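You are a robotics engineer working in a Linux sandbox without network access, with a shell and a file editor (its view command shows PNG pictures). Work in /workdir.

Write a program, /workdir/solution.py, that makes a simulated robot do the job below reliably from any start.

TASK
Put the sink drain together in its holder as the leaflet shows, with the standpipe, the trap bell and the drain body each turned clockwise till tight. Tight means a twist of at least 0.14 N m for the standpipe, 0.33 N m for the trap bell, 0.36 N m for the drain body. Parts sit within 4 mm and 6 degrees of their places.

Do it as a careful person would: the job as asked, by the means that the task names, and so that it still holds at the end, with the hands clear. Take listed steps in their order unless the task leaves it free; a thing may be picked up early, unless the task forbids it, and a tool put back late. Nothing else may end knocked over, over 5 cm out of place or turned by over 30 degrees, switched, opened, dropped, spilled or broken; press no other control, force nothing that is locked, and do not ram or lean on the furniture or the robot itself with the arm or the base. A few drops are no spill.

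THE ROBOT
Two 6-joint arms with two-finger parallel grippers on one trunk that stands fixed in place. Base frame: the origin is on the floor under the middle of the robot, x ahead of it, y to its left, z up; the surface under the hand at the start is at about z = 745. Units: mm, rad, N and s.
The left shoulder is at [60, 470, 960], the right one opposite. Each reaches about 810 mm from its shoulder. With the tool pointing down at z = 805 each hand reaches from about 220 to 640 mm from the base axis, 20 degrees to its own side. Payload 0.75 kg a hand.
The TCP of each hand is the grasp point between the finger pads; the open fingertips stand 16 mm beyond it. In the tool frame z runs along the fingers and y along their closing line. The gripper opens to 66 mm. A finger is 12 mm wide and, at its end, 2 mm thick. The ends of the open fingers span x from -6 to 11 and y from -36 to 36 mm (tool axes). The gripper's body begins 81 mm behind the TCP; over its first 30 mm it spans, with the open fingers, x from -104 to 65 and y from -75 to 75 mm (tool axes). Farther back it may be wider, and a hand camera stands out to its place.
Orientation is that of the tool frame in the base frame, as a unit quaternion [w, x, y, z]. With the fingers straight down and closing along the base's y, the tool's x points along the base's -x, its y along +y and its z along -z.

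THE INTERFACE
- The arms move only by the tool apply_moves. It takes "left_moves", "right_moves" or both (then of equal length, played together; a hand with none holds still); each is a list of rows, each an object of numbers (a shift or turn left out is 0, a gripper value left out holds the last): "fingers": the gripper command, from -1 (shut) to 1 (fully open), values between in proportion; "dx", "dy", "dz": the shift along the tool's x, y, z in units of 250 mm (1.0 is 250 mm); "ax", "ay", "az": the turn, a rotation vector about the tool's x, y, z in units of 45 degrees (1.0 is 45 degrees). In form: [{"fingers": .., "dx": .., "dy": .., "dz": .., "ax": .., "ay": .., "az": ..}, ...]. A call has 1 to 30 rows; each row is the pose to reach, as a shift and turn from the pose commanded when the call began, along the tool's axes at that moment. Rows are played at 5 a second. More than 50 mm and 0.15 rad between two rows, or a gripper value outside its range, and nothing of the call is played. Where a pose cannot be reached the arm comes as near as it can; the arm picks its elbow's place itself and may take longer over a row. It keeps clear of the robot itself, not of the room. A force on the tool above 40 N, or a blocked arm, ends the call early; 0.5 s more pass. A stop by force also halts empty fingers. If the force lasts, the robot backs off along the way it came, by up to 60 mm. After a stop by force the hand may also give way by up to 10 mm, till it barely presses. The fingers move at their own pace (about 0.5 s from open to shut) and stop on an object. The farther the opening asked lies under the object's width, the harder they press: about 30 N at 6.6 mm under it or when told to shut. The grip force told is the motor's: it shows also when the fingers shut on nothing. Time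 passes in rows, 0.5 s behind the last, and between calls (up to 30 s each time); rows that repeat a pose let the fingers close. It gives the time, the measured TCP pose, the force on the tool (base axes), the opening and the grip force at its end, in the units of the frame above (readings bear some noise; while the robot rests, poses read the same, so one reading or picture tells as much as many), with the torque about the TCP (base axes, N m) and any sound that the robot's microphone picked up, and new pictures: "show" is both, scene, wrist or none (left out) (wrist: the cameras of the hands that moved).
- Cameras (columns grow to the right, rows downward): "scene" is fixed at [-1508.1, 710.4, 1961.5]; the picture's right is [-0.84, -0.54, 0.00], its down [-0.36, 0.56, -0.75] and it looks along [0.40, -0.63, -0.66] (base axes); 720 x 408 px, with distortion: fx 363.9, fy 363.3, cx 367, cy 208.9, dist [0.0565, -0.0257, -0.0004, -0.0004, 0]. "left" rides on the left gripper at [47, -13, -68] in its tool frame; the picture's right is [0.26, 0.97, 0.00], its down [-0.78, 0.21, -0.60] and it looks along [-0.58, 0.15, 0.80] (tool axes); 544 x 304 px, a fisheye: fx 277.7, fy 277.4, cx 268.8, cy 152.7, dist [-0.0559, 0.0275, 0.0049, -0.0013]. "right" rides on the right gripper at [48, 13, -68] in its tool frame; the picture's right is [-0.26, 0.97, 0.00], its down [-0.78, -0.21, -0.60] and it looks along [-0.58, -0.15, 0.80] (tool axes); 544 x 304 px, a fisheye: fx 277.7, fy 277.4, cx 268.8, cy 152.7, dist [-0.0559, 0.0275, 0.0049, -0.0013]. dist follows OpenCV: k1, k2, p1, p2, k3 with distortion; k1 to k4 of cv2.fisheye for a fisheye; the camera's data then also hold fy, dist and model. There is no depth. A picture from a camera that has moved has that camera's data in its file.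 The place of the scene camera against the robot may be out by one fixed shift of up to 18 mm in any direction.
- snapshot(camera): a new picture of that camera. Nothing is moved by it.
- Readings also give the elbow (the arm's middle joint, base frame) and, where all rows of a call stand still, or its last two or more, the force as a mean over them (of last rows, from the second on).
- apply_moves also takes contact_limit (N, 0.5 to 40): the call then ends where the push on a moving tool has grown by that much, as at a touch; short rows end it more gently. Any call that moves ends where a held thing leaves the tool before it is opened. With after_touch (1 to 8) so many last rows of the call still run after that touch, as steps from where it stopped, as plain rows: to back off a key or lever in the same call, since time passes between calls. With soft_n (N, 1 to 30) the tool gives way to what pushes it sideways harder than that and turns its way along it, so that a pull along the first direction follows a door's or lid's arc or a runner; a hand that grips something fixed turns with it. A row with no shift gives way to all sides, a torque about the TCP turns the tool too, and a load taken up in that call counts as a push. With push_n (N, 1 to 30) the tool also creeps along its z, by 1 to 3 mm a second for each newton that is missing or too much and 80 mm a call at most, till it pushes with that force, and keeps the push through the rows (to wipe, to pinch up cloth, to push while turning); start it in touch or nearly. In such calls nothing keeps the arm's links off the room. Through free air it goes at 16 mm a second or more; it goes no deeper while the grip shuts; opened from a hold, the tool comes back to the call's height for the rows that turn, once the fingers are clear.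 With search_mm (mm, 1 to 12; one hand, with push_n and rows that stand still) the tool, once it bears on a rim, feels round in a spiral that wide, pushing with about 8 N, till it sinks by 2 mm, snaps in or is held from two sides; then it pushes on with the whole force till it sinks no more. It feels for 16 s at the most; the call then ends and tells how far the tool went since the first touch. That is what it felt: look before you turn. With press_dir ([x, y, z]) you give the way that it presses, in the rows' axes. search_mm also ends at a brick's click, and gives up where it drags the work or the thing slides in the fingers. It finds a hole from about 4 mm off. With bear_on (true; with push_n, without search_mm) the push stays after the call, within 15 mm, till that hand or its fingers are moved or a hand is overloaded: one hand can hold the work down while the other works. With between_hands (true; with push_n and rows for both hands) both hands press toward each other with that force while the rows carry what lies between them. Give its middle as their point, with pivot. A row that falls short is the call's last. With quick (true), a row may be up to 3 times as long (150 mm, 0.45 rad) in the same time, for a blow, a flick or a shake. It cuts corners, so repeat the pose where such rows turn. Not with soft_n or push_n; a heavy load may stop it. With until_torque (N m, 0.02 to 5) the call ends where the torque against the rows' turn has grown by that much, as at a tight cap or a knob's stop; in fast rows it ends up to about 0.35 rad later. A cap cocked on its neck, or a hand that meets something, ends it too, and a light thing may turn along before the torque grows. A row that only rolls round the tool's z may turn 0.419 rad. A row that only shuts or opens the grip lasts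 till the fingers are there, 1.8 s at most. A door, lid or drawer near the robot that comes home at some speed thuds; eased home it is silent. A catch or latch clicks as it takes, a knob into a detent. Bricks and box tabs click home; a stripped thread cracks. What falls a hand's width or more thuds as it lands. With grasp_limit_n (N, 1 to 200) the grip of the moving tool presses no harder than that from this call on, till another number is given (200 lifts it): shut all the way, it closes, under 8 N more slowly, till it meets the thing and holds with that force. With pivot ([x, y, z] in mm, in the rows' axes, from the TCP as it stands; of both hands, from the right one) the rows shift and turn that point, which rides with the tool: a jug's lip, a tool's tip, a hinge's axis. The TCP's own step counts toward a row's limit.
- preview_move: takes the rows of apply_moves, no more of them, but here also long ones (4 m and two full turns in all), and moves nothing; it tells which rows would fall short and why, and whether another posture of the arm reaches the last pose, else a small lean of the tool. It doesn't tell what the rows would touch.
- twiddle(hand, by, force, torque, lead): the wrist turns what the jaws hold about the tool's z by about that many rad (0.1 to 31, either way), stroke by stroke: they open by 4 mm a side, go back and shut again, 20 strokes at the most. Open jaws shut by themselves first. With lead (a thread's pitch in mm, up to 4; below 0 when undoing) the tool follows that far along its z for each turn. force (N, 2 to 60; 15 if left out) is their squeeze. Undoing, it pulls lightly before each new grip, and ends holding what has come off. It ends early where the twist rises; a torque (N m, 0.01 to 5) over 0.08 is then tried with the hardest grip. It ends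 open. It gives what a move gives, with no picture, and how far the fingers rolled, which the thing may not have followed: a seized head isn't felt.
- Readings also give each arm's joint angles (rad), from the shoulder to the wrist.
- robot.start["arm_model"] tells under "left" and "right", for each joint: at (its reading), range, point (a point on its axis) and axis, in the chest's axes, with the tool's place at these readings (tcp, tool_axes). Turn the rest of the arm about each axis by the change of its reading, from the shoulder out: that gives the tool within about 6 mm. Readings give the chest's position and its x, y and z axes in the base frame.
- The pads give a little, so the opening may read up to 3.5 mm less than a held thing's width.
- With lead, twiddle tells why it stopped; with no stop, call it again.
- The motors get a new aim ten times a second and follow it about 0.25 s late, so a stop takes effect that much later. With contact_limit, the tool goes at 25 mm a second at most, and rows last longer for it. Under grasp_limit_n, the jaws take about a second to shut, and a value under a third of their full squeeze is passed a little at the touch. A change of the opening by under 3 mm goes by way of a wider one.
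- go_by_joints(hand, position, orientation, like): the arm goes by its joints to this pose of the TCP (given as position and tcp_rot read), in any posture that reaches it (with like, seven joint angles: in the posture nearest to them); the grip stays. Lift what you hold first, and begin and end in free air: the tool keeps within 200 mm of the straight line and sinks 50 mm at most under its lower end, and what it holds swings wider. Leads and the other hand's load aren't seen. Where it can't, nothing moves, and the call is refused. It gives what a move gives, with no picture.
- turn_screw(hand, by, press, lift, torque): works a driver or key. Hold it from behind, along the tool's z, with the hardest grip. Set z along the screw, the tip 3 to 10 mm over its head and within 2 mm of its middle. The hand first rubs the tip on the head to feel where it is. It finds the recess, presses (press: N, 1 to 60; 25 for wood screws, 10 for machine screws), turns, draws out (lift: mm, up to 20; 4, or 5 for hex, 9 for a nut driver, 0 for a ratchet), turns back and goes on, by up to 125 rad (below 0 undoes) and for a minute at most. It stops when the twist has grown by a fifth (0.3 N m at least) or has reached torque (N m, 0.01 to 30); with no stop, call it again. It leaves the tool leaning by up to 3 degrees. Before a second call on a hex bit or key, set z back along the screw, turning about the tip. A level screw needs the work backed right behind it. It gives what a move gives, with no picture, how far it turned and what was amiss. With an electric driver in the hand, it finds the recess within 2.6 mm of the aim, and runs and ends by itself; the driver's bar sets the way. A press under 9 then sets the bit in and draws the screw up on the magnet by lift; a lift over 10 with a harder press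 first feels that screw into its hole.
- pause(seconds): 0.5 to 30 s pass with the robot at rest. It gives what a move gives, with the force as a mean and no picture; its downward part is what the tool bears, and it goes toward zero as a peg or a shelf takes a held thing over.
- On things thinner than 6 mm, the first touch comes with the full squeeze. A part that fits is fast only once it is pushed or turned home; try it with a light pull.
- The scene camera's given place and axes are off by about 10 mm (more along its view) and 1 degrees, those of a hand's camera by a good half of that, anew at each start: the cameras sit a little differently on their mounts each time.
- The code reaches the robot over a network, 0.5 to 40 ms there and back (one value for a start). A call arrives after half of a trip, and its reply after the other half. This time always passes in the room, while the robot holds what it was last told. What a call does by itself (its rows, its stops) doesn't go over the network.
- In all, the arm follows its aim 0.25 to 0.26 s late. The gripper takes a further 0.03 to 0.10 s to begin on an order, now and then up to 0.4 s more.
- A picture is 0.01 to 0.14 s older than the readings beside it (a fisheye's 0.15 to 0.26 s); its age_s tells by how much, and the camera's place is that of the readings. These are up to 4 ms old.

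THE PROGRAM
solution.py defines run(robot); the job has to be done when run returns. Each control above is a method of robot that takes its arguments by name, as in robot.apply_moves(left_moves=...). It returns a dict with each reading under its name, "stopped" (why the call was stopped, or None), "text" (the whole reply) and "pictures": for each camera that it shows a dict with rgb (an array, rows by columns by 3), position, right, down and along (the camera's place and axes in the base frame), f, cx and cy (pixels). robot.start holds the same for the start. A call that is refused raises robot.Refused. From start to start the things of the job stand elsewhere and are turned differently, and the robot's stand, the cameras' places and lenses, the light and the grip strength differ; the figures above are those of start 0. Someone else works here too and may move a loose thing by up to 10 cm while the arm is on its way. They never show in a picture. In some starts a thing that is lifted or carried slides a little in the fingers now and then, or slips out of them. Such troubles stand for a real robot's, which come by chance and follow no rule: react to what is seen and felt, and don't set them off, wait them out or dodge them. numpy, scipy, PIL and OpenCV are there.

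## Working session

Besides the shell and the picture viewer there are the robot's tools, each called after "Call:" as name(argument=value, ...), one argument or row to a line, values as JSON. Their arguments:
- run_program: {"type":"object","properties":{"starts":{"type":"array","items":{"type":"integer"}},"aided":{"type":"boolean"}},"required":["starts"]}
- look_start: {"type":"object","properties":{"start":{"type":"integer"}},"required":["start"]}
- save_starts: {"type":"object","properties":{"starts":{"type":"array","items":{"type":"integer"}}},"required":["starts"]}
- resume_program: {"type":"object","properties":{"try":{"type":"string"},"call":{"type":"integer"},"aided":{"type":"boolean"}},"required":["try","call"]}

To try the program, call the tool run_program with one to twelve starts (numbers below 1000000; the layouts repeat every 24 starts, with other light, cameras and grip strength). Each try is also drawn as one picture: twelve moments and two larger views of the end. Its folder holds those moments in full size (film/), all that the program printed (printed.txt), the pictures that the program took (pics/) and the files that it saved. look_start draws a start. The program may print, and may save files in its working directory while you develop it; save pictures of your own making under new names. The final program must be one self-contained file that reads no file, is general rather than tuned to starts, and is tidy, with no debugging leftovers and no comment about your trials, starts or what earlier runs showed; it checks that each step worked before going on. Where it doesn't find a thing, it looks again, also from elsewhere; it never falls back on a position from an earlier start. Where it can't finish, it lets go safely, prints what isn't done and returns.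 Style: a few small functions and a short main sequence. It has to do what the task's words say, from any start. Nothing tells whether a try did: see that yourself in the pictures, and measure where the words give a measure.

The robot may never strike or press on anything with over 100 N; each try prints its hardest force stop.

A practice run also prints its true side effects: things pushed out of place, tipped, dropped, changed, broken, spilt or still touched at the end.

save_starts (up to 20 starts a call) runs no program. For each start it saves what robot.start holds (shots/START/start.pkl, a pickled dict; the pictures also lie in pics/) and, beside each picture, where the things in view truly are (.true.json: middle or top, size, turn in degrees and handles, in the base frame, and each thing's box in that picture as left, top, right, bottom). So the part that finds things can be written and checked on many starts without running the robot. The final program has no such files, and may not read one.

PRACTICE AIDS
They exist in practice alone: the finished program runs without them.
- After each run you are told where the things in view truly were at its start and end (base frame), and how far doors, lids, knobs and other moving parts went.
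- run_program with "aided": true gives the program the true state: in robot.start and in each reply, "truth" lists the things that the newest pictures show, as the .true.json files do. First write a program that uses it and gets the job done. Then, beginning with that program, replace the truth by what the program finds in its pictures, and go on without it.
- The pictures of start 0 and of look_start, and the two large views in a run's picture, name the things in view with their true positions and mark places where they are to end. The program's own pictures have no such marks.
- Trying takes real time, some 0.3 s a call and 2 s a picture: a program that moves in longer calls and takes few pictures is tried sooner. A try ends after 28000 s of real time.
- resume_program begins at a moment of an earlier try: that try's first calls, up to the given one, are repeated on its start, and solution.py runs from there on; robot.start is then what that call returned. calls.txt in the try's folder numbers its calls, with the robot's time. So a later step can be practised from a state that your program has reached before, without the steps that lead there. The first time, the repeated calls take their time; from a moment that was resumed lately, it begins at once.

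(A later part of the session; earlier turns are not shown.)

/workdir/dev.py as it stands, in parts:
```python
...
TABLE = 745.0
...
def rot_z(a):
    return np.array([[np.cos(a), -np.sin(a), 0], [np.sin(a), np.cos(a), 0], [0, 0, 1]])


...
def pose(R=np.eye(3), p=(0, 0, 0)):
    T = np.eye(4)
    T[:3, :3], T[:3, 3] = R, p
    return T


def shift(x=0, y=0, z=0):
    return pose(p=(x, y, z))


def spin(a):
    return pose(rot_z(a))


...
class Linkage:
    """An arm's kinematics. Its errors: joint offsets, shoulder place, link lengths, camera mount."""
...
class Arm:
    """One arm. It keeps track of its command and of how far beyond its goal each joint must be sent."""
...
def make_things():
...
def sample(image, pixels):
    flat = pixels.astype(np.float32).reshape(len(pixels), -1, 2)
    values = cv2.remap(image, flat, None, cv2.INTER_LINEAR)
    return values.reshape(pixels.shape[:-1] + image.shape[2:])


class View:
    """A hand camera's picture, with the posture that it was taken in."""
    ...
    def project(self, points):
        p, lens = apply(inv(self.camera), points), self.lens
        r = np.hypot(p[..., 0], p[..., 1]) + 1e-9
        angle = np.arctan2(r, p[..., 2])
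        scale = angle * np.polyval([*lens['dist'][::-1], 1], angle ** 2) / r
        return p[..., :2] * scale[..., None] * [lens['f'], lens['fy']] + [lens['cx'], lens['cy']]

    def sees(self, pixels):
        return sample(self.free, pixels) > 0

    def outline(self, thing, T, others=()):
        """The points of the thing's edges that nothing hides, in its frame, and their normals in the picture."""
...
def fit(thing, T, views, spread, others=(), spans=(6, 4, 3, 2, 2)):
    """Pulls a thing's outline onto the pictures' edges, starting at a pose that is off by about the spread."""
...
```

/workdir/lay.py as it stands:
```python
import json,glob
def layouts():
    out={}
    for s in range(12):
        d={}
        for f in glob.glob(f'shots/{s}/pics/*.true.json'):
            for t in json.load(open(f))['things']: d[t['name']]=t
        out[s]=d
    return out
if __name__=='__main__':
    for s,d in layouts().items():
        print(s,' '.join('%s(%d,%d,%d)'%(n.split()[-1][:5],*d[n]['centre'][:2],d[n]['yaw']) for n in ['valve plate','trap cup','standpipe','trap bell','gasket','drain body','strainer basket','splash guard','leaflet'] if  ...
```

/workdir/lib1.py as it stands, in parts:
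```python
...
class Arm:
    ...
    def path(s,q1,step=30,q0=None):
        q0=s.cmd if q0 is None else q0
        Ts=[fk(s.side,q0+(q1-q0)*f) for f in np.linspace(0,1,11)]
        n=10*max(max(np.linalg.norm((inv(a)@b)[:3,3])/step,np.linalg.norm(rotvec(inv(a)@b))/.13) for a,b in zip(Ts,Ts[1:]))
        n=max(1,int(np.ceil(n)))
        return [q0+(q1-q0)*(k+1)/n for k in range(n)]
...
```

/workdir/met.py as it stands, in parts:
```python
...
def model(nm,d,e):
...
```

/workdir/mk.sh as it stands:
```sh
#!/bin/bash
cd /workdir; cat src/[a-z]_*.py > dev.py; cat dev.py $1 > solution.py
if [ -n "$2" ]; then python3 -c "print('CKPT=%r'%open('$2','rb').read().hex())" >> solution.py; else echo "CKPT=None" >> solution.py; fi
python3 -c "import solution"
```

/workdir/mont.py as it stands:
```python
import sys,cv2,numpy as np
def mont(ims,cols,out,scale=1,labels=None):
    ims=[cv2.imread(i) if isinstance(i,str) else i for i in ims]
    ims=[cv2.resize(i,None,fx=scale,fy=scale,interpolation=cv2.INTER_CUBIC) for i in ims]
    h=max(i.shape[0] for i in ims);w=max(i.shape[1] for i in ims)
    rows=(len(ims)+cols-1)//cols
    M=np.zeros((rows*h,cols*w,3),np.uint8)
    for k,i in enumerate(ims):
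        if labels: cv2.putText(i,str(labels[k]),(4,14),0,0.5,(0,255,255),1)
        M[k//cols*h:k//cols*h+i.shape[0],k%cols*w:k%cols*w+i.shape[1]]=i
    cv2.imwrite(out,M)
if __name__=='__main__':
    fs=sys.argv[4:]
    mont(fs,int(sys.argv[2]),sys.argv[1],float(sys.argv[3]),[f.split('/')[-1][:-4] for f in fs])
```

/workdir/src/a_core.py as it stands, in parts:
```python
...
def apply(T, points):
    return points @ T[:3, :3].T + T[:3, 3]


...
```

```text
truly, at the start (base frame, mm): trap cup middle [528.0, 133.0, 778.0], turned -100.0 degrees; gasket middle [333.0, -300.0, 759.0], turned -94.0 degrees; strainer basket middle [334.0, -437.0, 763.0], turned -85.0 degrees; splash guard middle [304.0, -167.0, 758.0], turned -85.0 degrees; standpipe middle [333.0, 10.0, 767.0], turned -173.0 degrees; trap bell middle [559.0, -28.0, 774.0], turned -136.0 degrees; drain body middle [545.0, -252.0, 792.0], turned 69.0 degrees; gasket rest middle [333.0, -300.0, 751.0], turned -94.0 degrees; valve plate middle [361.0, -615.0, 750.0], turned -90.0 degrees
truly, at the end (base frame, mm): trap cup middle [528.0, 133.0, 778.0], turned -100.0 degrees; gasket middle [333.0, -300.0, 759.0], turned -94.0 degrees; strainer basket middle [334.0, -437.0, 763.0], turned -85.0 degrees; splash guard middle [304.0, -167.0, 758.0], turned -85.0 degrees; standpipe middle [333.0, 10.0, 767.0], turned -173.0 degrees; trap bell middle [559.0, -28.0, 774.0], turned -136.0 degrees; drain body middle [545.0, -252.0, 792.0], turned 69.0 degrees; gasket rest middle [333.0, -300.0, 751.0], turned -94.0 degrees; valve plate middle [361.0, -615.0, 750.0], turned -90.0 degrees; dark post middle [525.0, -655.0, 824.0], turned -90.0 degrees; pale post middle [585.0, -655.0, 827.0], turned -90.0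 degrees; dark post middle [525.0, -715.0, 824.0], turned -90.0 degrees; wide ring plate middle [349.0, -765.0, 750.0], turned 90.0 degrees; pale post middle [585.0, -715.0, 827.0], turned -90.0 degrees
holder left [415.93  80.96 952.15] None
holder left [369.48 131.73 888.24] None
holder left [520.04  95.02 886.55] (0.83 147 [104.26 -46.18   9.91  -4.6   -0.07   2.74])
holder left [525.57  35.07 900.36] (0.83 174 [-1.76 -9.4   3.43 -5.23  0.75 -0.83])
holder left [480.22 -35.23 895.49] (0.80 159 [-1.08  0.73  0.12 -1.21  0.99  0.23])
holder left [471.51  -2.19 897.66] (0.84 172 [-0.94 -0.41 -0.38 -0.04  0.05  0.12])
holder left [358.18 -68.96 893.83] (0.91 187 [-1.11 -1.1  -0.34  0.33  0.08 -0.02])
holder left [ 303.78 -129.22  900.36] (0.85 192 [-0.13 -0.41 -0.16  0.36  0.18  0.08])
holder left [ 390.28 -105.93  895.49] (0.77 183 [-0.35  0.32 -0.06  0.43 -0.13 -0.01])
holder left [359.36 -82.06 897.66] (0.91 177 [0.44 0.47 0.15 0.27 0.02 0.03])
holder right [ 377.4  -178.81  952.15] (0.81 152 [ -0.99 -18.69   2.71   0.44   1.17  -1.25])
holder right [ 340.27 -210.38  885.37] (0.91 183 [-0.49 -1.82  1.66  0.56 -0.07  0.15])
holder right [362.59 -91.13 886.92] (0.91 168 [-1.98 -2.47 -0.12 -0.46  0.45  0.16])
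holder right [339.   -64.62 900.19] (0.94 187 [-0.34 -1.04  0.16 -0.47  0.24  0.02])
holder right [422.25 -68.45 881.8 ] (0.84 162 [-0.24  0.22  0.57 -0.01  0.33  0.17])
holder right [ 340.37 -116.23  897.66] (0.89 181 [ 0.28 -0.23 -0.13 -0.02  0.02 -0.05])
holder right [ 460.64 -195.42  886.92] (0.82 178 [-0.21 -0.38 -0.07 -0.1   0.05 -0.04])
holder right [ 485.43 -220.99  900.19] (0.88 171 [ 0.17  0.12  0.31  0.02 -0.13 -0.04])
holder right [ 487.55 -138.04  881.8 ] (0.83 158 [ 0.04 -0.18  0.26 -0.22 -0.7   0.17])
holder right [ 433.9  -216.26  897.66] (0.87 176 [-0.28  0.02  0.19  0.18  0.17 -0.13])
calib [ 442.42 -114.97  745.  ] -90.74 [[-1.83  0.07 -0.47  0.73 -1.16  1.15 -0.24 -0.06 -0.05  0.14  0.09  0.16 -0.46 -0.06  1.13  0.78  0.32  0.62]
 [-0.77  0.47 -0.72 -0.21  0.67 -0.06  0.25  0.07 -0.   -0.02  0.08  0.06 -0.41 -0.05  0.31 -0.74  0.32  0.27]] 0.37

start 7: the program ran to its end; ended at 130 s after 60 calls; force stops 0; side effects: none; picture: runs/027_start7/film.png
truly, at the start (base frame, mm): trap cup middle [471.0, 160.0, 778.0], turned -89.0 degrees; gasket middle [343.0, -131.0, 759.0], turned -92.0 degrees; strainer basket middle [374.0, -350.0, 763.0], turned -68.0 degrees; splash guard middle [328.0, 33.0, 758.0], turned 101.0 degrees; standpipe middle [337.0, 169.0, 767.0], turned -111.0 degrees; trap bell middle [514.0, 294.0, 774.0], turned 80.0 degrees; drain body middle [551.0, -152.0, 792.0], turned -113.0 degrees; gasket rest middle [343.0, -131.0, 751.0], turned -92.0 degrees
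truly, at the end (base frame, mm): trap cup middle [471.0, 160.0, 778.0], turned -89.0 degrees; gasket middle [343.0, -131.0, 759.0], turned -92.0 degrees; strainer basket middle [374.0, -350.0, 763.0], turned -68.0 degrees; splash guard middle [328.0, 33.0, 758.0], turned 101.0 degrees; standpipe middle [337.0, 169.0, 767.0], turned -111.0 degrees; trap bell middle [514.0, 294.0, 774.0], turned 80.0 degrees; drain body middle [551.0, -152.0, 792.0], turned -113.0 degrees; valve plate middle [411.0, -515.0, 750.0], turned -90.0 degrees; dark post middle [575.0, -555.0, 824.0], turned -90.0 degrees; wide ring plate middle [399.0, -665.0, 750.0], turned 90.0 degrees; dark post middle [575.0, -615.0, 824.0], turned -90.0 degrees; pale post middle [635.0, -555.0, 827.0], turned -90.0 degrees; gasket rest middle [343.0, -131.0, 751.0], turned -92.0 degrees; dark post middle [575.0, -675.0, 824.0], turned -90.0 degrees; pale post middle [635.0, -615.0, 827.0], turned -90.0 degrees; post holder middle [605.0, -615.0, 762.0], turned -90.0 degrees
holder left [415.93  80.96 952.15] (0.77 152 [27.13  5.98 -1.02  2.92 -1.99 -1.18])
holder left [374.65 111.19 888.24] (0.92 179 [ 4.25 -0.21  5.31  2.88 -1.69 -0.29])
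holder left [510.3   82.57 886.55] (0.87 172 [ 1.88 -2.03  0.84 -0.54 -0.48  0.02])
holder left [532.03  87.97 900.19] (0.86 164 [-1.6   0.87  0.46  0.11  0.26 -0.09])
holder left [509.08  32.28 891.22] (0.84 152 [-0.46  0.63  1.01  0.24  0.83  0.16])
holder left [481.88  88.73 897.66] (0.88 169 [-0.07 -0.32 -0.26 -0.14 -0.23  0.04])
holder left [381.87 -32.02 886.55] (0.86 171 [ 0.27 -0.58  0.13  0.26 -0.08 -0.09])
holder left [371.89 -52.53 900.19] (0.82 177 [-0.26 -0.13  0.71  0.16  0.07 -0.03])
holder left [430.72 -36.71 891.22] (0.78 173 [ 0.25 -0.3  -0.13 -0.09 -0.17 -0.01])
holder left [378.33  -1.44 897.66] (0.85 173 [ 0.08  0.49  0.1   0.26 -0.02  0.06])
holder right [405.07 -94.11 952.15] (0.66 175 [-18.68  13.68  -9.31  -1.37   2.72  -3.02])
holder right [ 362.73 -140.92  888.24] (0.78 182 [-4.54  9.64 -4.62 -0.53  0.34 -0.78])
holder right [402.37   7.87 886.92] (0.86 171 [-0.1   6.42  0.74  0.28 -0.16 -0.25])
holder right [377.24  32.64 900.19] (0.87 173 [ 0.   -0.88 -0.36  0.    0.22 -0.09])
holder right [435.36  14.92 891.22] (0.79 175 [-0.5  -0.32  0.15 -0.1   0.11 -0.13])
holder right [382.27 -18.56 897.66] (0.88 181 [ 0.28 -0.13 -0.18 -0.07  0.03 -0.15])
holder right [508.33 -88.18 886.92] (0.68 180 [-0.47 -0.53  0.33 -0.02  0.1  -0.18])
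holder right [ 535.07 -111.7   900.19] None
holder right [512.63 -55.08 891.22] (0.71 160 [ 0.37  0.25  0.66  0.37 -0.32 -0.05])
holder right [ 483.19 -111.07  897.66] (0.73 173 [ 0.52 -0.36  0.25 -0.12 -0.09 -0.14])
calib [483.83  -9.32 745.  ] -89.75 [[ 0.65  0.21 -0.04 -0.28  1.1  -0.3   0.19  0.18  0.27  0.01  0.28 -0.3  -0.11  1.16 -1.31  0.79  0.31  0.15]
 [ 1.24  0.23 -0.14 -0.85  0.43 -0.92 -0.19 -0.17  0.11  0.01 -0.01 -0.31 -1.    0.35 -3.03 -0.17 -0.34 -0.39]] 0.38

start 8: the program ran to its end; ended at 128 s after 60 calls; force stops 0; side effects: none; picture: runs/027_start8/film.png
truly, at the start (base frame, mm): trap cup middle [475.0, 140.0, 778.0], turned -91.0 degrees; gasket middle [376.0, -189.0, 759.0], turned -122.0 degrees; strainer basket middle [487.0, -404.0, 763.0], turned -60.0 degrees; splash guard middle [346.0, -9.0, 758.0], turned -93.0 degrees; standpipe middle [312.0, 214.0, 767.0], turned -110.0 degrees; trap bell middle [597.0, 60.0, 774.0], turned -45.0 degrees; drain body middle [560.0, -213.0, 792.0], turned -76.0 degrees; gasket rest middle [376.0, -189.0, 751.0], turned -122.0 degrees; valve plate middle [411.0, -565.0, 750.0], turned -90.0 degrees; dark post middle [575.0, -605.0, 824.0], turned -90.0 degrees; pale post middle [635.0, -605.0, 827.0], turned -90.0 degrees; dark post middle [575.0, -665.0, 824.0], turned -90.0 degrees
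truly, at the end (base frame, mm): trap cup middle [475.0, 140.0, 778.0], turned -91.0 degrees; gasket middle [376.0, -189.0, 759.0], turned -122.0 degrees; strainer basket middle [487.0, -404.0, 763.0], turned -60.0 degrees; splash guard middle [346.0, -9.0, 758.0], turned -93.0 degrees; standpipe middle [312.0, 214.0, 767.0], turned -110.0 degrees; trap bell middle [597.0, 60.0, 774.0], turned -45.0 degrees; drain body middle [560.0, -213.0, 792.0], turned -76.0 degrees; valve plate middle [411.0, -565.0, 750.0], turned -90.0 degrees; gasket rest middle [376.0, -189.0, 751.0], turned -122.0 degrees; dark post middle [575.0, -605.0, 824.0], turned -90.0 degrees; dark post middle [575.0, -665.0, 824.0], turned -90.0 degrees; wide ring plate middle [399.0, -715.0, 750.0], turned 90.0 degrees; pale post middle [635.0, -605.0, 827.0], turned -90.0 degrees
holder left [415.93  80.96 952.15] (0.79 136 [44.08  2.85  1.18  1.29  3.36 -1.17])
holder left [377.77  91.51 888.24] (0.88 168 [  8.78 -11.87  -3.96   0.95   2.73  -1.25])
holder left [479.97  31.71 886.55] (0.80 169 [-1.27  1.42  2.35 -0.14 -0.06 -0.2 ])
holder left [555.09  70.2  900.36] (0.77 177 [-0.51 -1.73 -0.05 -0.18 -0.24 -0.07])
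holder left [507.91  -5.52 895.49] (0.72 168 [ 1.   -0.86  0.78  0.23 -0.2   0.12])
holder left [492.68  31.18 897.66] (0.78 168 [ 0.35 -0.12  0.22 -0.02 -0.25  0.14])
holder left [389.3  -43.09 886.55] (0.85 187 [ 0.39 -0.42 -0.08 -0.04  0.17  0.08])
holder left [ 332.16 -104.01  900.36] (0.80 187 [ 0.73 -0.38  0.02 -0.16  0.14  0.04])
holder left [416.99 -75.35 895.49] (0.74 184 [ 0.03 -0.11 -0.16  0.11 -0.03 -0.13])
holder left [384.65 -53.66 897.66] (0.81 184 [-0.53 -0.27 -0.12 -0.1   0.04 -0.  ])
holder right [ 405.12 -145.81  952.15] (0.67 177 [-2.84  6.71  7.12 -1.73  1.2  -0.58])
holder right [ 356.92 -191.54  888.24] (0.78 181 [ 2.48  0.66 -3.58 -1.87  0.06  0.13])
holder right [416.55 -38.94 886.92] (0.79 171 [ 1.32 -8.33  0.32 -0.53  0.5   0.07])
holder right [390.86 -13.51 900.19] (0.82 181 [ 0.26 -0.48  0.11 -0.24 -0.12 -0.31])
holder right [455.76 -27.92 891.98] (0.78 174 [ 0.84  0.7   0.37 -0.04  0.03  0.01])
holder right [391.15 -66.07 897.66] (0.83 177 [ 0.22 -0.21  0.36 -0.02  0.19  0.03])
holder right [ 511.63 -144.93  886.92] (0.78 164 [ 0.09  0.7  -0.23 -0.37  0.28 -0.02])
holder right [ 536.3  -170.12  900.19] (0.66 158 [ 0.28  0.04  0.1  -0.41 -0.    0.  ])
holder right [ 526.41 -104.4   891.98] (0.76 145 [ 0.57 -0.14  0.93 -0.14 -0.27  0.03])
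holder right [ 485.06 -165.65  897.66] (0.78 161 [ 0.16 -0.16  0.17 -0.05  0.02 -0.05])
calib [493.25 -64.28 745.  ] -90.20 [[ 1.11 -0.03  0.2  -1.35 -0.62  0.18  0.08  0.04  0.24 -0.   -0.21  0.26 -0.22 -0.36  1.86  0.08 -0.23 -0.09]
 [-0.22  0.02  0.62 -0.42 -0.36 -0.59 -0.08 -0.03  0.12  0.4  -0.65  0.26  1.83 -1.15  0.98 -0.66 -0.44 -0.7 ]] 0.38

start 9: the program ran to its end; ended at 131 s after 60 calls; force stops 0; side effects: none; picture: runs/027_start9/film.png
truly, at the start (base frame, mm): trap cup middle [563.0, 269.0, 778.0], turned -89.0 degrees; gasket middle [389.0, -171.0, 759.0], turned -96.0 degrees; strainer basket middle [552.0, -258.0, 763.0], turned -72.0 degrees; splash guard middle [342.0, 94.0, 758.0], turned 84.0 degrees; standpipe middle [442.0, 240.0, 767.0], turned 24.0 degrees; trap bell middle [333.0, 296.0, 774.0], turned -36.0 degrees; drain body middle [581.0, -87.0, 792.0], turned 86.0 degrees; gasket rest middle [389.0, -171.0, 751.0], turned -96.0 degrees
truly, at the end (base frame, mm): trap cup middle [563.0, 269.0, 778.0], turned -89.0 degrees; gasket middle [389.0, -171.0, 759.0], turned -96.0 degrees; strainer basket middle [552.0, -258.0, 763.0], turned -72.0 degrees; splash guard middle [342.0, 94.0, 758.0], turned 84.0 degrees; standpipe middle [442.0, 240.0, 767.0], turned 24.0 degrees; trap bell middle [333.0, 296.0, 774.0], turned -36.0 degrees; drain body middle [581.0, -87.0, 792.0], turned 86.0 degrees; valve plate middle [411.0, -465.0, 750.0], turned -90.0 degrees; dark post middle [575.0, -505.0, 824.0], turned -90.0 degrees; wide ring plate middle [399.0, -615.0, 750.0], turned 90.0 degrees; dark post middle [575.0, -565.0, 824.0], turned -90.0 degrees; gasket rest middle [389.0, -171.0, 751.0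], turned -96.0 degrees; pale post middle [635.0, -505.0, 827.0], turned -90.0 degrees; dark post middle [575.0, -625.0, 824.0], turned -90.0 degrees; pale post middle [635.0, -565.0, 827.0], turned -90.0 degrees; post holder middle [605.0, -565.0, 762.0], turned -90.0 degrees
holder left [415.93  80.96 952.15] (0.83 184 [-41.58  -2.02  -0.7   -1.24  -0.22   2.69])
holder left [363.87 166.19 888.24] (0.91 183 [-3.26  5.87  0.8  -1.29 -1.18 -0.18])
holder left [514.48 123.34 886.92] (0.84 179 [-0.29  2.83 -0.9   0.66  0.14  0.32])
holder left [539.17 147.59 900.19] (0.89 166 [-0.86 -0.02  0.16  0.2   0.16  0.09])
holder left [527.4   82.74 891.98] (0.80 157 [-0.27 -0.27  0.96  0.23  0.63  0.16])
holder left [486.99 145.37 897.66] (0.85 171 [ 0.35 -0.5  -0.32  0.11 -0.4  -0.01])
holder left [413.06  21.53 886.92] (0.85 176 [ 0.22  0.47  0.17  0.05 -0.17 -0.17])
holder left [388.79  -4.2  900.19] (0.86 180 [ 0.22  0.37  0.4  -0.1   0.07 -0.  ])
holder left [454.23   8.33 891.98] (0.86 179 [-0.13 -0.2  -0.   -0.29 -0.17 -0.04])
holder left [391.37  47.29 897.66] (0.87 175 [-0.19  0.26 -0.31  0.18 -0.12 -0.1 ])
holder right [422.22 -40.55 952.15] (0.66 153 [ -2.32 -10.96  -6.18  -3.43   2.24  -4.43])
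holder right [376.28 -95.   888.24] (0.81 180 [-0.89  4.61  0.99 -0.07 -0.2  -0.09])
holder right [314.9   72.   888.24] (0.86 174 [ 2.55 12.38  4.61  0.85 -0.74 -0.63])
holder right [365.89  78.78 898.2 ] (0.89 182 [-0.37 -0.57  0.69 -0.1   0.32  0.04])
holder right [431.49  57.46 898.33] (0.79 186 [ 0.28 -0.27  0.01 -0.15  0.32 -0.08])
holder right [390.76  27.9  897.66] (0.85 181 [ 0.31  0.49  0.42 -0.04 -0.05 -0.13])
holder right [ 552.06 -126.79  888.24] None
holder right [549.46 -76.68 898.2 ] None
holder right [517.5  -15.62 898.33] (0.76 168 [ 0.18 -0.02  1.23  0.22 -0.02 -0.08])
holder right [495.17 -60.44 897.66] (0.78 176 [-0.17 -0.17  0.33  0.09  0.09 -0.06])
calib [491.35  41.13 745.  ] -89.99 [[-0.35  0.13  0.    0.49  0.02  0.89  0.13 -0.07  0.13  0.12  0.07  0.02  0.11 -0.25 -0.09 -0.96 -0.51 -0.14]
 [ 2.05  0.28  0.06 -1.53 -0.67 -0.95 -0.13  0.07  0.4   0.13  0.09 -0.16 -1.25  0.06 -1.12  0.49 -0.46 -0.46]] 0.38

start 10: the program ran to its end; ended at 131 s after 60 calls; force stops 0; side effects: none; picture: runs/027_start10/film.png
truly, at the start (base frame, mm): trap cup middle [571.0, 239.0, 778.0], turned -91.0 degrees; gasket middle [393.0, -220.0, 759.0], turned -90.0 degrees; strainer basket middle [416.0, -357.0, 763.0], turned -96.0 degrees; splash guard middle [335.0, 35.0, 758.0], turned 167.0 degrees; standpipe middle [345.0, -120.0, 767.0], turned -144.0 degrees; trap bell middle [401.0, 250.0, 774.0], turned -3.0 degrees; drain body middle [540.0, -177.0, 792.0], turned 21.0 degrees; gasket rest middle [393.0, -220.0, 751.0], turned -90.0 degrees
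truly, at the end (base frame, mm): trap cup middle [571.0, 239.0, 778.0], turned -91.0 degrees; gasket middle [393.0, -220.0, 759.0], turned -90.0 degrees; strainer basket middle [416.0, -357.0, 763.0], turned -96.0 degrees; splash guard middle [335.0, 35.0, 758.0], turned 167.0 degrees; standpipe middle [345.0, -120.0, 767.0], turned -144.0 degrees; trap bell middle [401.0, 250.0, 774.0], turned -3.0 degrees; drain body middle [540.0, -177.0, 792.0], turned 21.0 degrees; valve plate middle [411.0, -515.0, 750.0], turned -90.0 degrees; gasket rest middle [393.0, -220.0, 751.0], turned -90.0 degrees; dark post middle [575.0, -555.0, 824.0], turned -90.0 degrees; wide ring plate middle [399.0, -665.0, 750.0], turned 90.0 degrees; dark post middle [575.0, -615.0, 824.0], turned -90.0 degrees; pale post middle [635.0, -555.0, 827.0], turned -90.0 degrees; pale post middle [635.0, -615.0, 827.0], turned -90.0 degrees; post holder middle [605.0, -615.0, 762.0], turned -90.0 degrees
holder left [415.93  80.96 952.15] (0.73 170 [ 9.    6.48  2.79  3.01  2.07 -1.33])
holder left [372.49 124.07 888.24] (0.92 169 [  9.91 -12.34  -0.43   2.05   1.77  -0.93])
holder left [516.27  87.13 884.06] (0.86 177 [-3.77  0.97 -0.43  0.12  0.1   0.13])
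holder left [534.09  78.97 900.19] (0.83 168 [-0.39  0.34  0.7   0.19  0.18  0.13])
holder left [504.83  35.61 898.33] (0.76 166 [ 0.21 -1.14  0.72  0.05  0.09  0.09])
holder left [481.31  80.62 897.66] (0.83 172 [ 0.19 -0.64  0.06 -0.09 -0.14 -0.01])
holder left [362.4  -42.35 884.06] (0.88 182 [ 0.78 -1.07 -0.2   0.12 -0.15 -0.09])
holder left [369.33 -59.31 900.19] (0.83 184 [ 0.07 -0.15  0.14  0.08  0.14  0.24])
holder left [428.23 -44.04 891.22] (0.78 174 [ 0.01 -0.35  0.69  0.11 -0.18 -0.1 ])
holder left [376.21  -8.19 897.66] (0.89 180 [ 0.15  0.59 -0.01  0.25  0.01 -0.04])
holder right [ 402.38 -101.53  952.15] (0.74 148 [-14.65  -1.26   8.96  -0.9    0.36  -0.99])
holder right [ 360.12 -147.32  888.24] (0.93 188 [ 1.76 -2.63 -2.96 -0.17 -0.51 -0.02])
holder right [405.5    6.25 886.92] (0.91 173 [-7.89  8.52  0.19 -0.14  0.52 -0.06])
holder right [382.73  32.62 900.19] (0.93 178 [-0.27 -0.09  0.38 -0.    0.04 -0.17])
holder right [440.78  14.53 891.22] (0.86 171 [ 0.21  0.31  0.44 -0.27  0.34 -0.09])
holder right [386.82 -19.36 897.66] (0.91 179 [ 0.3   0.19  0.28  0.05 -0.06 -0.08])
holder right [512.3  -89.89 886.92] (0.84 187 [ 0.44 -0.16  0.06 -0.1  -0.12  0.02])
holder right [ 538.67 -113.68  900.19] (0.79 174 [ 0.67  0.55  0.53  0.05 -0.18 -0.08])
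holder right [516.46 -56.96 891.22] (0.78 166 [ 0.67  0.24  0.55  0.11 -0.53 -0.01])
holder right [ 486.74 -112.69  897.66] (0.84 176 [-0.09 -0.19  0.13  0.07  0.03 -0.05])
calib [487.95 -11.   745.  ] -89.97 [[ 1.61 -0.24  0.26 -1.45  0.33  0.18  0.21  0.42  0.2   0.19 -0.46  0.17  0.42 -0.28  0.95 -0.39 -0.    0.  ]
 [ 0.6   0.07  0.08 -0.39 -0.05 -0.59 -0.21 -0.42 -0.16 -0.19 -0.52  0.26 -2.35 -0.13  2.38 -0.85  0.06  0.07]] 0.35

start 11: the program ran to its end; ended at 130 s after 60 calls; force stops 0; side effects: none; picture: runs/027_start11/film.png
truly, at the start (base frame, mm): trap cup middle [531.0, 212.0, 778.0], turned -90.0 degrees; gasket middle [380.0, -147.0, 759.0], turned -89.0 degrees; strainer basket middle [457.0, -298.0, 763.0], turned -85.0 degrees; splash guard middle [343.0, 45.0, 758.0], turned -24.0 degrees; standpipe middle [355.0, 230.0, 767.0], turned 100.0 degrees; trap bell middle [386.0, 346.0, 774.0], turned 149.0 degrees; drain body middle [515.0, -153.0, 792.0], turned -180.0 degrees; gasket rest middle [380.0, -147.0, 751.0], turned -89.0 degrees; valve plate middle [411.0, -465.0, 750.0], turned -90.0 degrees; dark post middle [575.0, -505.0, 824.0], turned -90.0 degrees; pale post middle [635.0, -505.0, 827.0], turned -90.0 degrees
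truly, at the end (base frame, mm): trap cup middle [531.0, 212.0, 778.0], turned -90.0 degrees; gasket middle [380.0, -147.0, 759.0], turned -89.0 degrees; strainer basket middle [457.0, -298.0, 763.0], turned -85.0 degrees; splash guard middle [343.0, 45.0, 758.0], turned -24.0 degrees; standpipe middle [355.0, 230.0, 767.0], turned 100.0 degrees; trap bell middle [386.0, 346.0, 774.0], turned 149.0 degrees; drain body middle [515.0, -153.0, 792.0], turned -180.0 degrees; valve plate middle [411.0, -465.0, 750.0], turned -90.0 degrees; dark post middle [575.0, -505.0, 824.0], turned -90.0 degrees; wide ring plate middle [399.0, -615.0, 750.0], turned 90.0 degrees; dark post middle [575.0, -565.0, 824.0], turned -90.0 degrees; pale post middle [635.0, -505.0, 827.0], turned -90.0 degrees; dark post middle [575.0, -625.0, 824.0], turned -90.0 degrees; gasket rest middle [380.0, -147.0, 751.0], turned -89.0 degrees; pale post middle [635.0, -565.0, 827.0], turned -90.0 degrees; post holder middle [605.0, -565.0, 762.0], turned -90.0 degrees
holder left [415.93  80.96 952.15] (0.90 181 [-49.39   0.28   3.06  -0.45   0.56   2.32])
holder left [363.34 172.77 888.24] (0.92 180 [ 1.5  -1.65 -0.78 -1.27 -0.68  0.5 ])
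holder left [513.55 118.85 886.92] (0.87 177 [ 0.24 -0.2  -0.13 -0.8  -0.04  0.15])
holder left [539.45 142.71 900.19] (0.89 170 [-0.69 -0.21  0.53  0.05  0.17  0.02])
holder left [527.29  77.67 891.98] (0.81 154 [-0.26  0.4   0.8   0.06  0.82  0.05])
holder left [487.94 140.19 897.66] (0.88 175 [ 0.04 -0.49 -0.36  0.21 -0.25  0.06])
holder left [413.41  16.84 886.92] (0.85 178 [ 0.    0.42  0.23  0.18 -0.09 -0.08])
holder left [388.83  -8.76 900.19] (0.90 178 [-0.21 -0.45  0.22 -0.1   0.08  0.18])
holder left [454.06   3.63 891.98] (0.80 174 [-0.25  0.38  0.28  0.23 -0.35 -0.09])
holder left [391.46  43.03 897.66] (0.92 176 [ 0.03  0.02  0.07  0.04  0.01 -0.04])
holder right [421.88 -45.09 952.15] (0.73 173 [-7.97  7.84 -8.7   0.35 -0.29  0.43])
holder right [381.41 -92.97 888.24] (0.79 180 [-3.24  3.73  2.71  0.61 -0.31 -0.49])
holder right [317.39  70.98 888.24] (0.84 176 [ 4.68 -1.94  1.54 -0.11 -0.25 -0.4 ])
holder right [366.37  75.85 898.2 ] (0.89 178 [-0.53 -1.71  0.19 -0.24  0.24  0.07])
holder right [432.    54.61 898.33] (0.80 182 [ 0.12 -0.53  0.35 -0.21  0.3  -0.09])
holder right [391.27  25.28 897.66] (0.90 181 [ 0.56 -0.25  0.34 -0.04  0.1  -0.01])
holder right [ 552.19 -129.78  888.24] None
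holder right [549.72 -79.67 898.2 ] (0.77 177 [-1.12 -0.45  0.21 -0.13  0.36  0.19])
holder right [518.26 -18.29 898.33] (0.72 163 [ 0.24  0.34  0.71 -0.02 -0.23  0.01])
holder right [495.92 -62.95 897.66] (0.80 174 [-0.04 -0.06 -0.02  0.2   0.04 -0.02])
calib [492.37  38.59 745.  ] -90.18 [[-0.08  0.2  -0.38 -0.21 -0.31  1.01 -0.06  0.21 -0.13 -0.34 -0.22  0.14 -0.4  -0.13  0.82  0.27  0.61  0.81]
 [-0.45  0.26 -0.08  0.07  0.07  0.07  0.06 -0.21  0.33  0.    0.21 -0.19 -0.07 -0.61 -2.85 -0.21  0.68  0.53]] 0.36
```

```bash
cd /workdir
cat > sv.py <<'E'
from dev import *
import lay
LAY=lay.layouts()
LAY[4]['drain body']['centre'][:2]=[456,-216]
HOLD={0:(440,-10),1:(540,-60),2:(490,40),3:(540,-10),4:(440,-10),5:(540,90),6:(440,-110),7:(490,-10),8:(490,-60),9:(490,40),10:(490,-10),11:(490,40)}
def load(s,run='027'):
    V,A,H=pickle.load(open(f'runs/{run}_start{s}/views.pkl','rb'));arms={}
    for side,m,cam in A:
        a=Arm.__new__(Arm);a.side=side;a.nominal=Linkage(side);a.model=Linkage(side);a.model.__dict__.update(m);a.camera=cam;arms[side]=a
    out=[]
    for side,q,w,lens,c in V:
        a=arms[side];a.q=q;a.width=w;out.append(View(a,lens))
    W=H@inv(shift(*HOLD[s%24],TABLE)@spin(-np.pi/2));T={}
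    for n,t in LAY[s%24].items():
        P=pose(rot_z(rad(t['yaw'])),t['centre'][:2]+[t['foot_top_z'][0]])
        T[n]=W@(P@shift(-14) if n=='trap cup' else P)
    T['holder']=H
    return out,list(arms.values()),T
E
cat > t.py <<'E'
from sv import *
from mont import mont
ims=[]
for s in (0,5,8):
    V,A,T=load(s);th=make_things()
    for t in th:t.pose=T[t.name]
    ims+=[cv2.rotate(v.lens['rgb'][:,:,::-1].copy(),cv2.ROTATE_180) for v in V[:6]]
mont(ims,3,'v/a.png',.9)
E
python3 t.py
```

```text
(no output)
```

View /workdir/v/a.png

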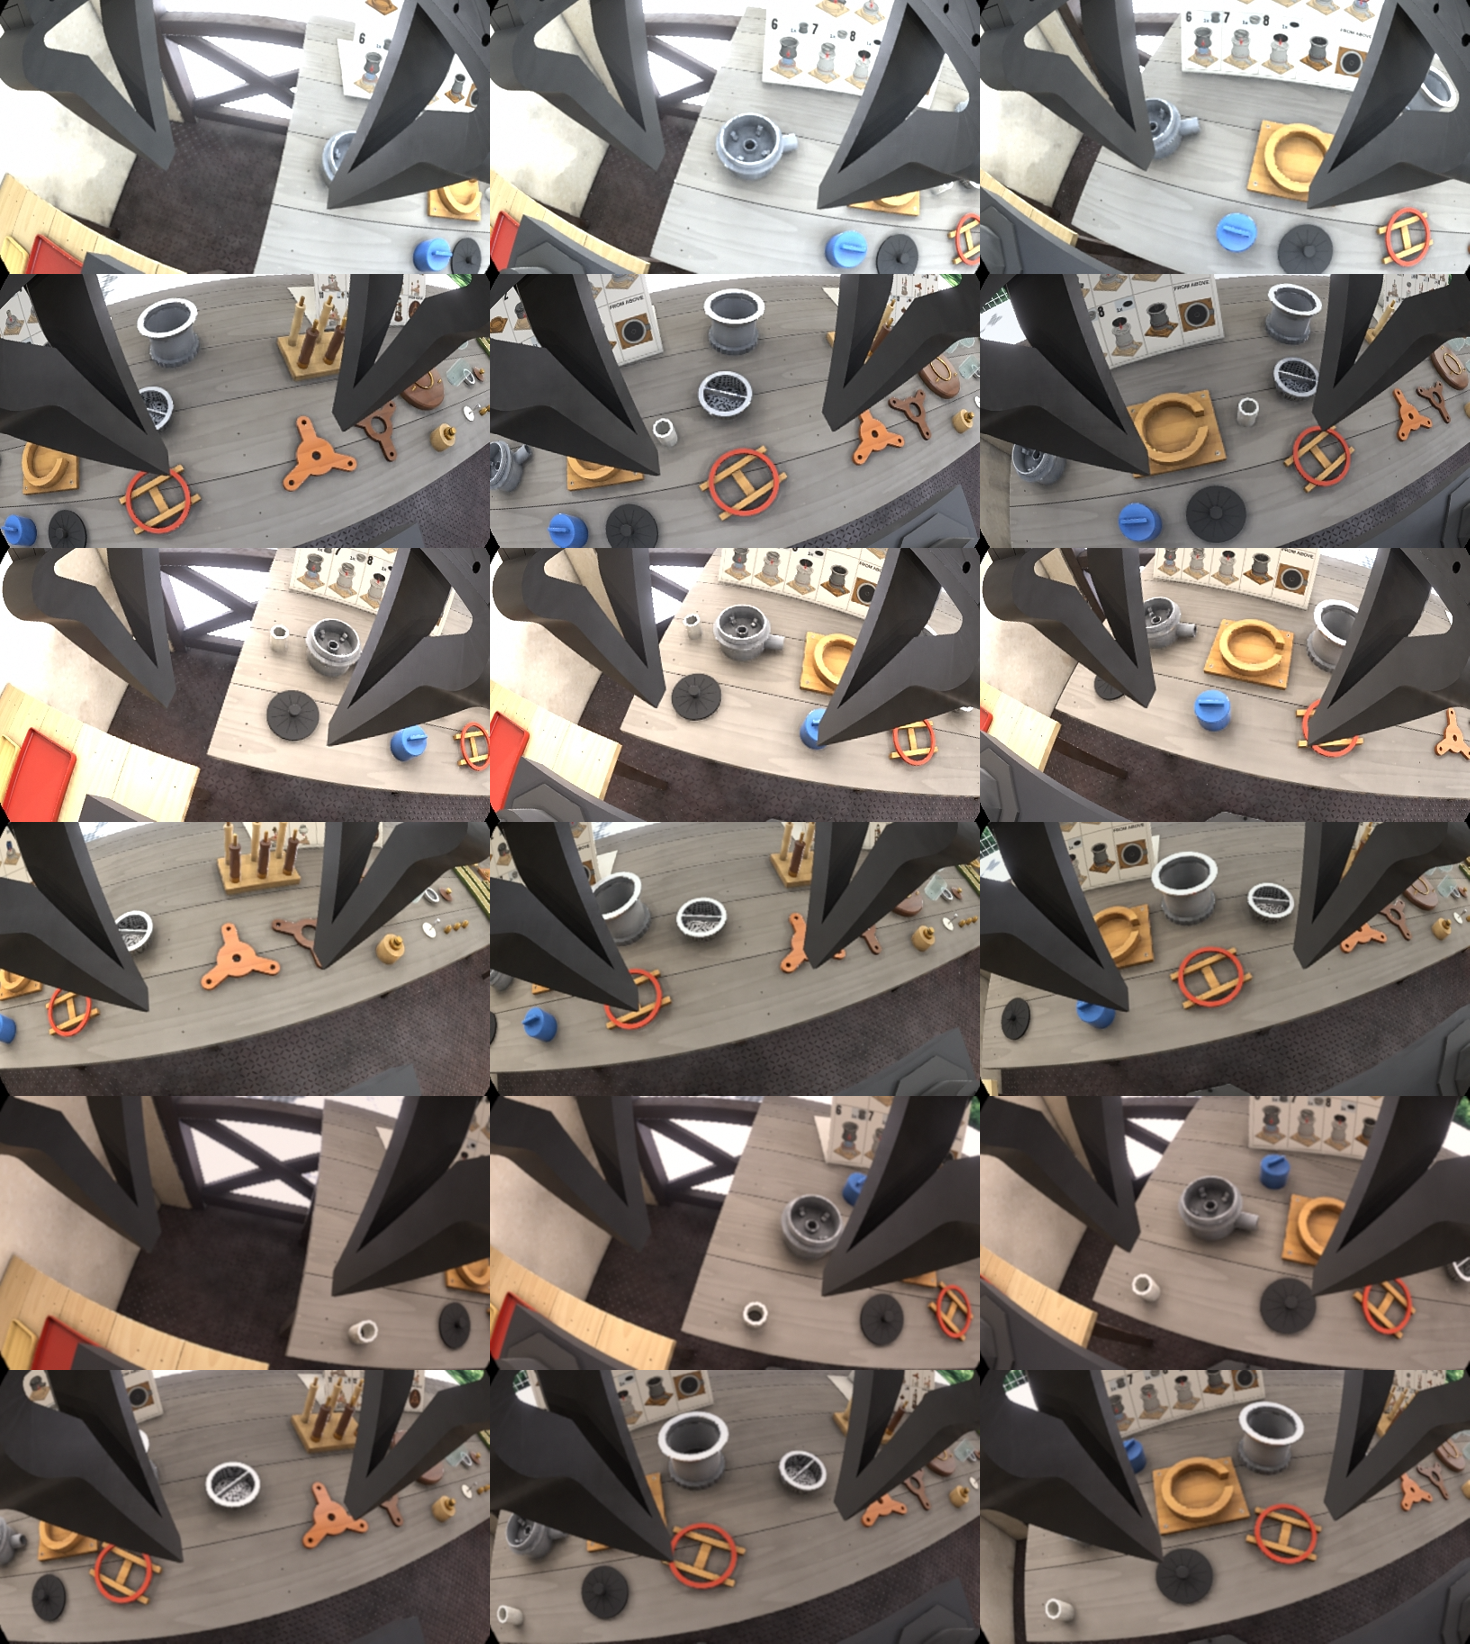

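```bash
cd /workdir; for s in 0 1 2 3 4 5 6 7 8 9 10 11; do echo $s $(stat -c %y runs/027_start$s/solution.py | cut -c12-19) $(stat -c %y runs/027_start$s/views.pkl | cut -c12-19) $(stat -c %y runs/027_start$s/film.png | cut -c12-19); done; ls -la --time-style=full-iso runs/027_start0/pics | head -8; du -sh runs; df -h /workdir | tail -1
```

```text
0 21:11:34 21:16:21 00:00:00
1 21:11:33 21:16:22 00:00:00
2 21:14:09 21:17:17 00:00:00
3 21:13:30 21:16:48 00:00:00
4 21:14:08 21:17:18 00:00:00
5 21:14:08 21:17:09 00:00:00
6 21:13:29 21:16:47 00:00:00
7 21:13:29 21:16:55 00:00:00
8 21:14:08 21:17:19 00:00:00
9 21:11:32 21:16:18 00:00:00
10 21:11:33 21:16:36 00:00:00
11 21:13:29 21:16:48 00:00:00
total 7140
drwxr-xr-x 2 agent agent   4096 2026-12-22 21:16:18.423826440 +0000 .
drwxr-xr-x 4 agent agent   4096 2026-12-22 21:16:36.857645736 +0000 ..
-rw-r--r-- 1 agent agent    270 1970-01-01 00:00:00.000000000 +0000 000_left.json
-rw-r--r-- 1 agent agent 234405 1970-01-01 00:00:00.000000000 +0000 000_left.png
-rw-r--r-- 1 agent agent    275 1970-01-01 00:00:00.000000000 +0000 000_right.json
-rw-r--r-- 1 agent agent 235522 1970-01-01 00:00:00.000000000 +0000 000_right.png
-rw-r--r-- 1 agent agent    275 1970-01-01 00:00:00.000000000 +0000 000_scene.json
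667M	runs
/dev/vda        252G  3.5G   78G   5% /
```

```bash
cd /workdir; cat > src/z_log.py <<'E'
import pickle
np.set_printoptions(precision=2, suppress=True, linewidth=170, legacy='1.25')
LOGFILE = [None]
def log(*a):
    def f(x):
        if isinstance(x, (tuple, list)): return '(' + ' '.join(f(y) for y in x) + ')'
        return '%.2f' % x if isinstance(x, (float, np.floating)) else str(x)
    print(*[f(x) for x in a], flush=True, file=LOGFILE[0])
E
./mk.sh /dev/null; cat > det.py <<'E'
from sv import *
import time
GREY=(1/3,1/3,1/3)
FACE={'trap cup':(GREY,42,45,66),'standpipe':(GREY,12.2,16.3,44),'trap bell':((-1,0,1),0,28.4,43.3),'gasket':((1,-1,0),47,54.3,17),
'drain body':(GREY,48.4,60,95),'strainer basket':(GREY,37.7,46.1,36),'splash guard':((-1/3,-1/3,-1/3),0,45.3,7.3)}
def ringmap(name,views,centre,reach):
    tint,inner,outer,z=FACE[name]
    nx,ny=(np.array(reach)+outer+6).astype(int)//2
    grid=np.moveaxis(np.mgrid[-nx:nx+1,-ny:ny+1,0:1][...,0],0,-1)*2.+[*centre,TABLE+z]
    k=np.mgrid[-33:34,-33:34]*2.;r=np.hypot(*k)+1e-6
    ring=sum(s*np.exp(-((r-R)/1.5)**2)/R for s,R in ((1,inner),(-1,outer)) if R);ring/=abs(ring).sum()
    total=seen=0
    for v in views:
        px=v.project(grid);ok=cv2.erode(v.sees(px).astype(np.float32),np.ones((3,3)))
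        f=cv2.GaussianBlur(sample(np.log(v.image+12)@np.float32(tint),px),(0,0),.6)
        g=np.array(np.gradient(f));g*=ok/(norm(g,axis=0)+.06)
        total=total+sum(cv2.filter2D(g[i],-1,ring*k[i]/r) for i in (0,1))
        seen=seen+cv2.filter2D(ok,-1,abs(ring))
    return total/(seen+.6),grid
def peaks(S,grid,n=4):
    S=S.copy();out=[]
    for _ in range(n):
        i=np.unravel_index(S.argmax(),S.shape);out.append((S[i],grid[i][:2]))
        S[norm(grid[...,:2]-grid[i][:2],axis=-1)<25]=-1
    return out
if __name__=='__main__':
  for s in range(12):
    V,A,T=load(s);th=make_things();row=[];t0=time.time()
    for t in th[1:]:
        S,g=ringmap(t.name,V[:6],T['holder'][:2,3]+[15,-20],(245,450))
        P=peaks(S,g);e=[norm(p-T[t.name][:2,3]) for _,p in P];k=int(np.argmin(e))
        row.append('%s %d:%.2f/%.2f e%.1f'%(t.name[-4:],k,P[k][0],max(P[j][0] for j in range(4) if j!=k),e[k]))
    print(s,' | '.join(row),'%.1fs'%(time.time()-t0))
E
python3 det.py
```

```text
0  cup 0:0.36/0.12 e0.5 | pipe 0:0.55/0.22 e1.2 | bell 0:0.43/0.26 e2.5 | sket 0:0.51/0.10 e0.9 | body 0:0.60/0.12 e2.0 | sket 0:0.62/0.14 e1.5 | uard 0:0.46/0.22 e2.3 1.6s
1  cup 0:0.44/0.09 e0.7 | pipe 0:0.43/0.26 e2.5 | bell 0:0.49/0.27 e4.7 | sket 0:0.51/0.06 e1.6 | body 0:0.58/0.13 e3.2 | sket 0:0.59/0.14 e5.9 | uard 0:0.46/0.28 e3.6 1.5s
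2  cup 0:0.34/0.12 e2.1 | pipe 0:0.55/0.22 e2.2 | bell 0:0.55/0.24 e3.5 | sket 0:0.51/0.07 e1.9 | body 0:0.51/0.15 e1.6 | sket 0:0.58/0.15 e1.0 | uard 0:0.48/0.31 e1.6 1.3s
3  cup 0:0.39/0.09 e0.7 | pipe 0:0.45/0.19 e1.4 | bell 0:0.47/0.27 e2.6 | sket 0:0.49/0.08 e2.3 | body 0:0.53/0.13 e1.2 | sket 0:0.58/0.16 e1.1 | uard 0:0.45/0.30 e3.1 1.4s
4  cup 0:0.44/0.10 e0.2 | pipe 0:0.55/0.21 e0.3 | bell 0:0.57/0.21 e1.4 | sket 0:0.54/0.09 e0.3 | body 0:0.54/0.13 e0.6 | sket 0:0.56/0.17 e0.6 | uard 0:0.51/0.25 e3.1 1.3s
5  cup 0:0.42/0.12 e2.2 | pipe 0:0.37/0.28 e1.8 | bell 0:0.51/0.24 e3.2 | sket 0:0.48/0.07 e2.2 | body 0:0.54/0.13 e1.3 | sket 0:0.61/0.14 e1.0 | uard 0:0.53/0.25 e3.0 1.3s
6  cup 0:0.39/0.11 e1.3 | pipe 0:0.65/0.20 e0.8 | bell 0:0.45/0.30 e3.1 | sket 0:0.51/0.09 e3.0 | body 0:0.55/0.14 e2.5 | sket 0:0.61/0.19 e0.9 | uard 0:0.46/0.24 e3.3 1.4s
7  cup 0:0.44/0.09 e0.9 | pipe 0:0.52/0.18 e1.3 | bell 0:0.46/0.27 e3.7 | sket 0:0.50/0.10 e0.6 | body 0:0.49/0.14 e0.7 | sket 0:0.61/0.18 e0.7 | uard 0:0.52/0.29 e2.4 1.4s
8  cup 0:0.37/0.09 e1.0 | pipe 0:0.55/0.20 e1.4 | bell 0:0.39/0.27 e4.4 | sket 0:0.51/0.08 e0.8 | body 0:0.58/0.12 e1.3 | sket 0:0.59/0.19 e2.8 | uard 0:0.50/0.30 e3.5 1.4s
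9  cup 0:0.41/0.10 e2.0 | pipe 0:0.45/0.22 e3.6 | bell 0:0.56/0.25 e2.8 | sket 0:0.47/0.07 e1.0 | body 0:0.54/0.17 e1.0 | sket 0:0.58/0.16 e2.2 | uard 0:0.49/0.33 e4.1 1.5s
10  cup 0:0.38/0.11 e2.3 | pipe 0:0.58/0.23 e0.1 | bell 0:0.49/0.30 e1.9 | sket 0:0.51/0.08 e0.1 | body 0:0.60/0.13 e1.4 | sket 0:0.61/0.13 e1.3 | uard 0:0.48/0.28 e3.5 1.5s
11  cup 0:0.43/0.13 e0.6 | pipe 0:0.56/0.23 e0.7 | bell 0:0.56/0.23 e3.0 | sket 0:0.49/0.07 e0.8 | body 0:0.52/0.13 e1.8 | sket 0:0.55/0.15 e0.9 | uard 0:0.51/0.34 e2.5 1.3s
```

```bash
cd /workdir; cat > keys.py <<'E'
from sv import *
from mont import mont
import os
def fitted():
    if os.path.exists('fitted.pkl'): return pickle.load(open('fitted.pkl','rb'))
    out=[]
    for s in range(12):
        V,A,T=load(s);th=make_things()
        for t in th:t.pose=T[t.name]
        for t in th[1:]:
            for i,v in enumerate(V):
                if s==4 and t.name=='drain body' and i>5: continue
                d=norm(v.camera[:3,3]-t.pose[:3,3])
                p,n=v.outline(t,t.pose);px=v.project(apply(t.pose,p))
                if d>430 or v.sees(px).mean()<.9: continue
                f=fit(t,t.pose,[v],[4,4,.5,.002,.002,1e-5],th)
                if f.quality>.6: out.append((s,i,t.name,f.pose,d,f.quality))
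    pickle.dump(out,open('fitted.pkl','wb'));return out
if __name__=='__main__':
    F=fitted();D={s:load(s)[0] for s in range(12)}
    import collections;print(collections.Counter(f[2] for f in F))
    def avg(name,ax,ay,org,n=400,k=4,cond=lambda e:True):
        a,b=np.meshgrid((np.arange(n)-n/2)/k,(n/2-np.arange(n))/k);P=np.array(org)+a[...,None]*np.array(ax)+b[...,None]*np.array(ay)
        S=W=0;c=0
        for s,i,nm,T,d,q in F:
            v=D[s][i]
            if nm!=name or not cond((inv(T)@v.camera)[:3,3]): continue
            px=v.project(apply(T,P));I=sample(v.image,px);w=v.sees(px)[...,None]*1.
            S=S+I/I.mean()*w;W=W+w;c+=1
        I=np.clip(S/(W+1e-6)*120,0,255)[:,:,::-1].astype(np.uint8).copy()
        for g in range(-5,6):
            for h in range(-5,6): cv2.circle(I,(n//2+g*n//10,n//2+h*n//10),1 if g or h else 3,(0,0,255),-1)
        cv2.putText(I,f'{name} {org} n{c} step{n/10/k}',(4,14),0,.45,(0,255,255),1);return I
    X,Y,Z=np.eye(3)
    mont([avg('trap cup',X,Y,(50,0,15)),avg('trap cup',Y,Z,(82,0,20),cond=lambda e:e[0]>150),avg('trap cup',X,Y,(0,0,45)),
      avg('trap bell',X,Y,(0,0,58)),avg('strainer basket',X,Y,(0,0,36)),avg('gasket',X,Y,(0,0,0),k=2)],3,'v/a.png',1.2)
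E
python3 keys.py
```

```text
Counter({'standpipe': 62, 'trap bell': 42, 'splash guard': 42, 'gasket': 38, 'drain body': 25, 'trap cup': 13, 'strainer basket': 5})
```

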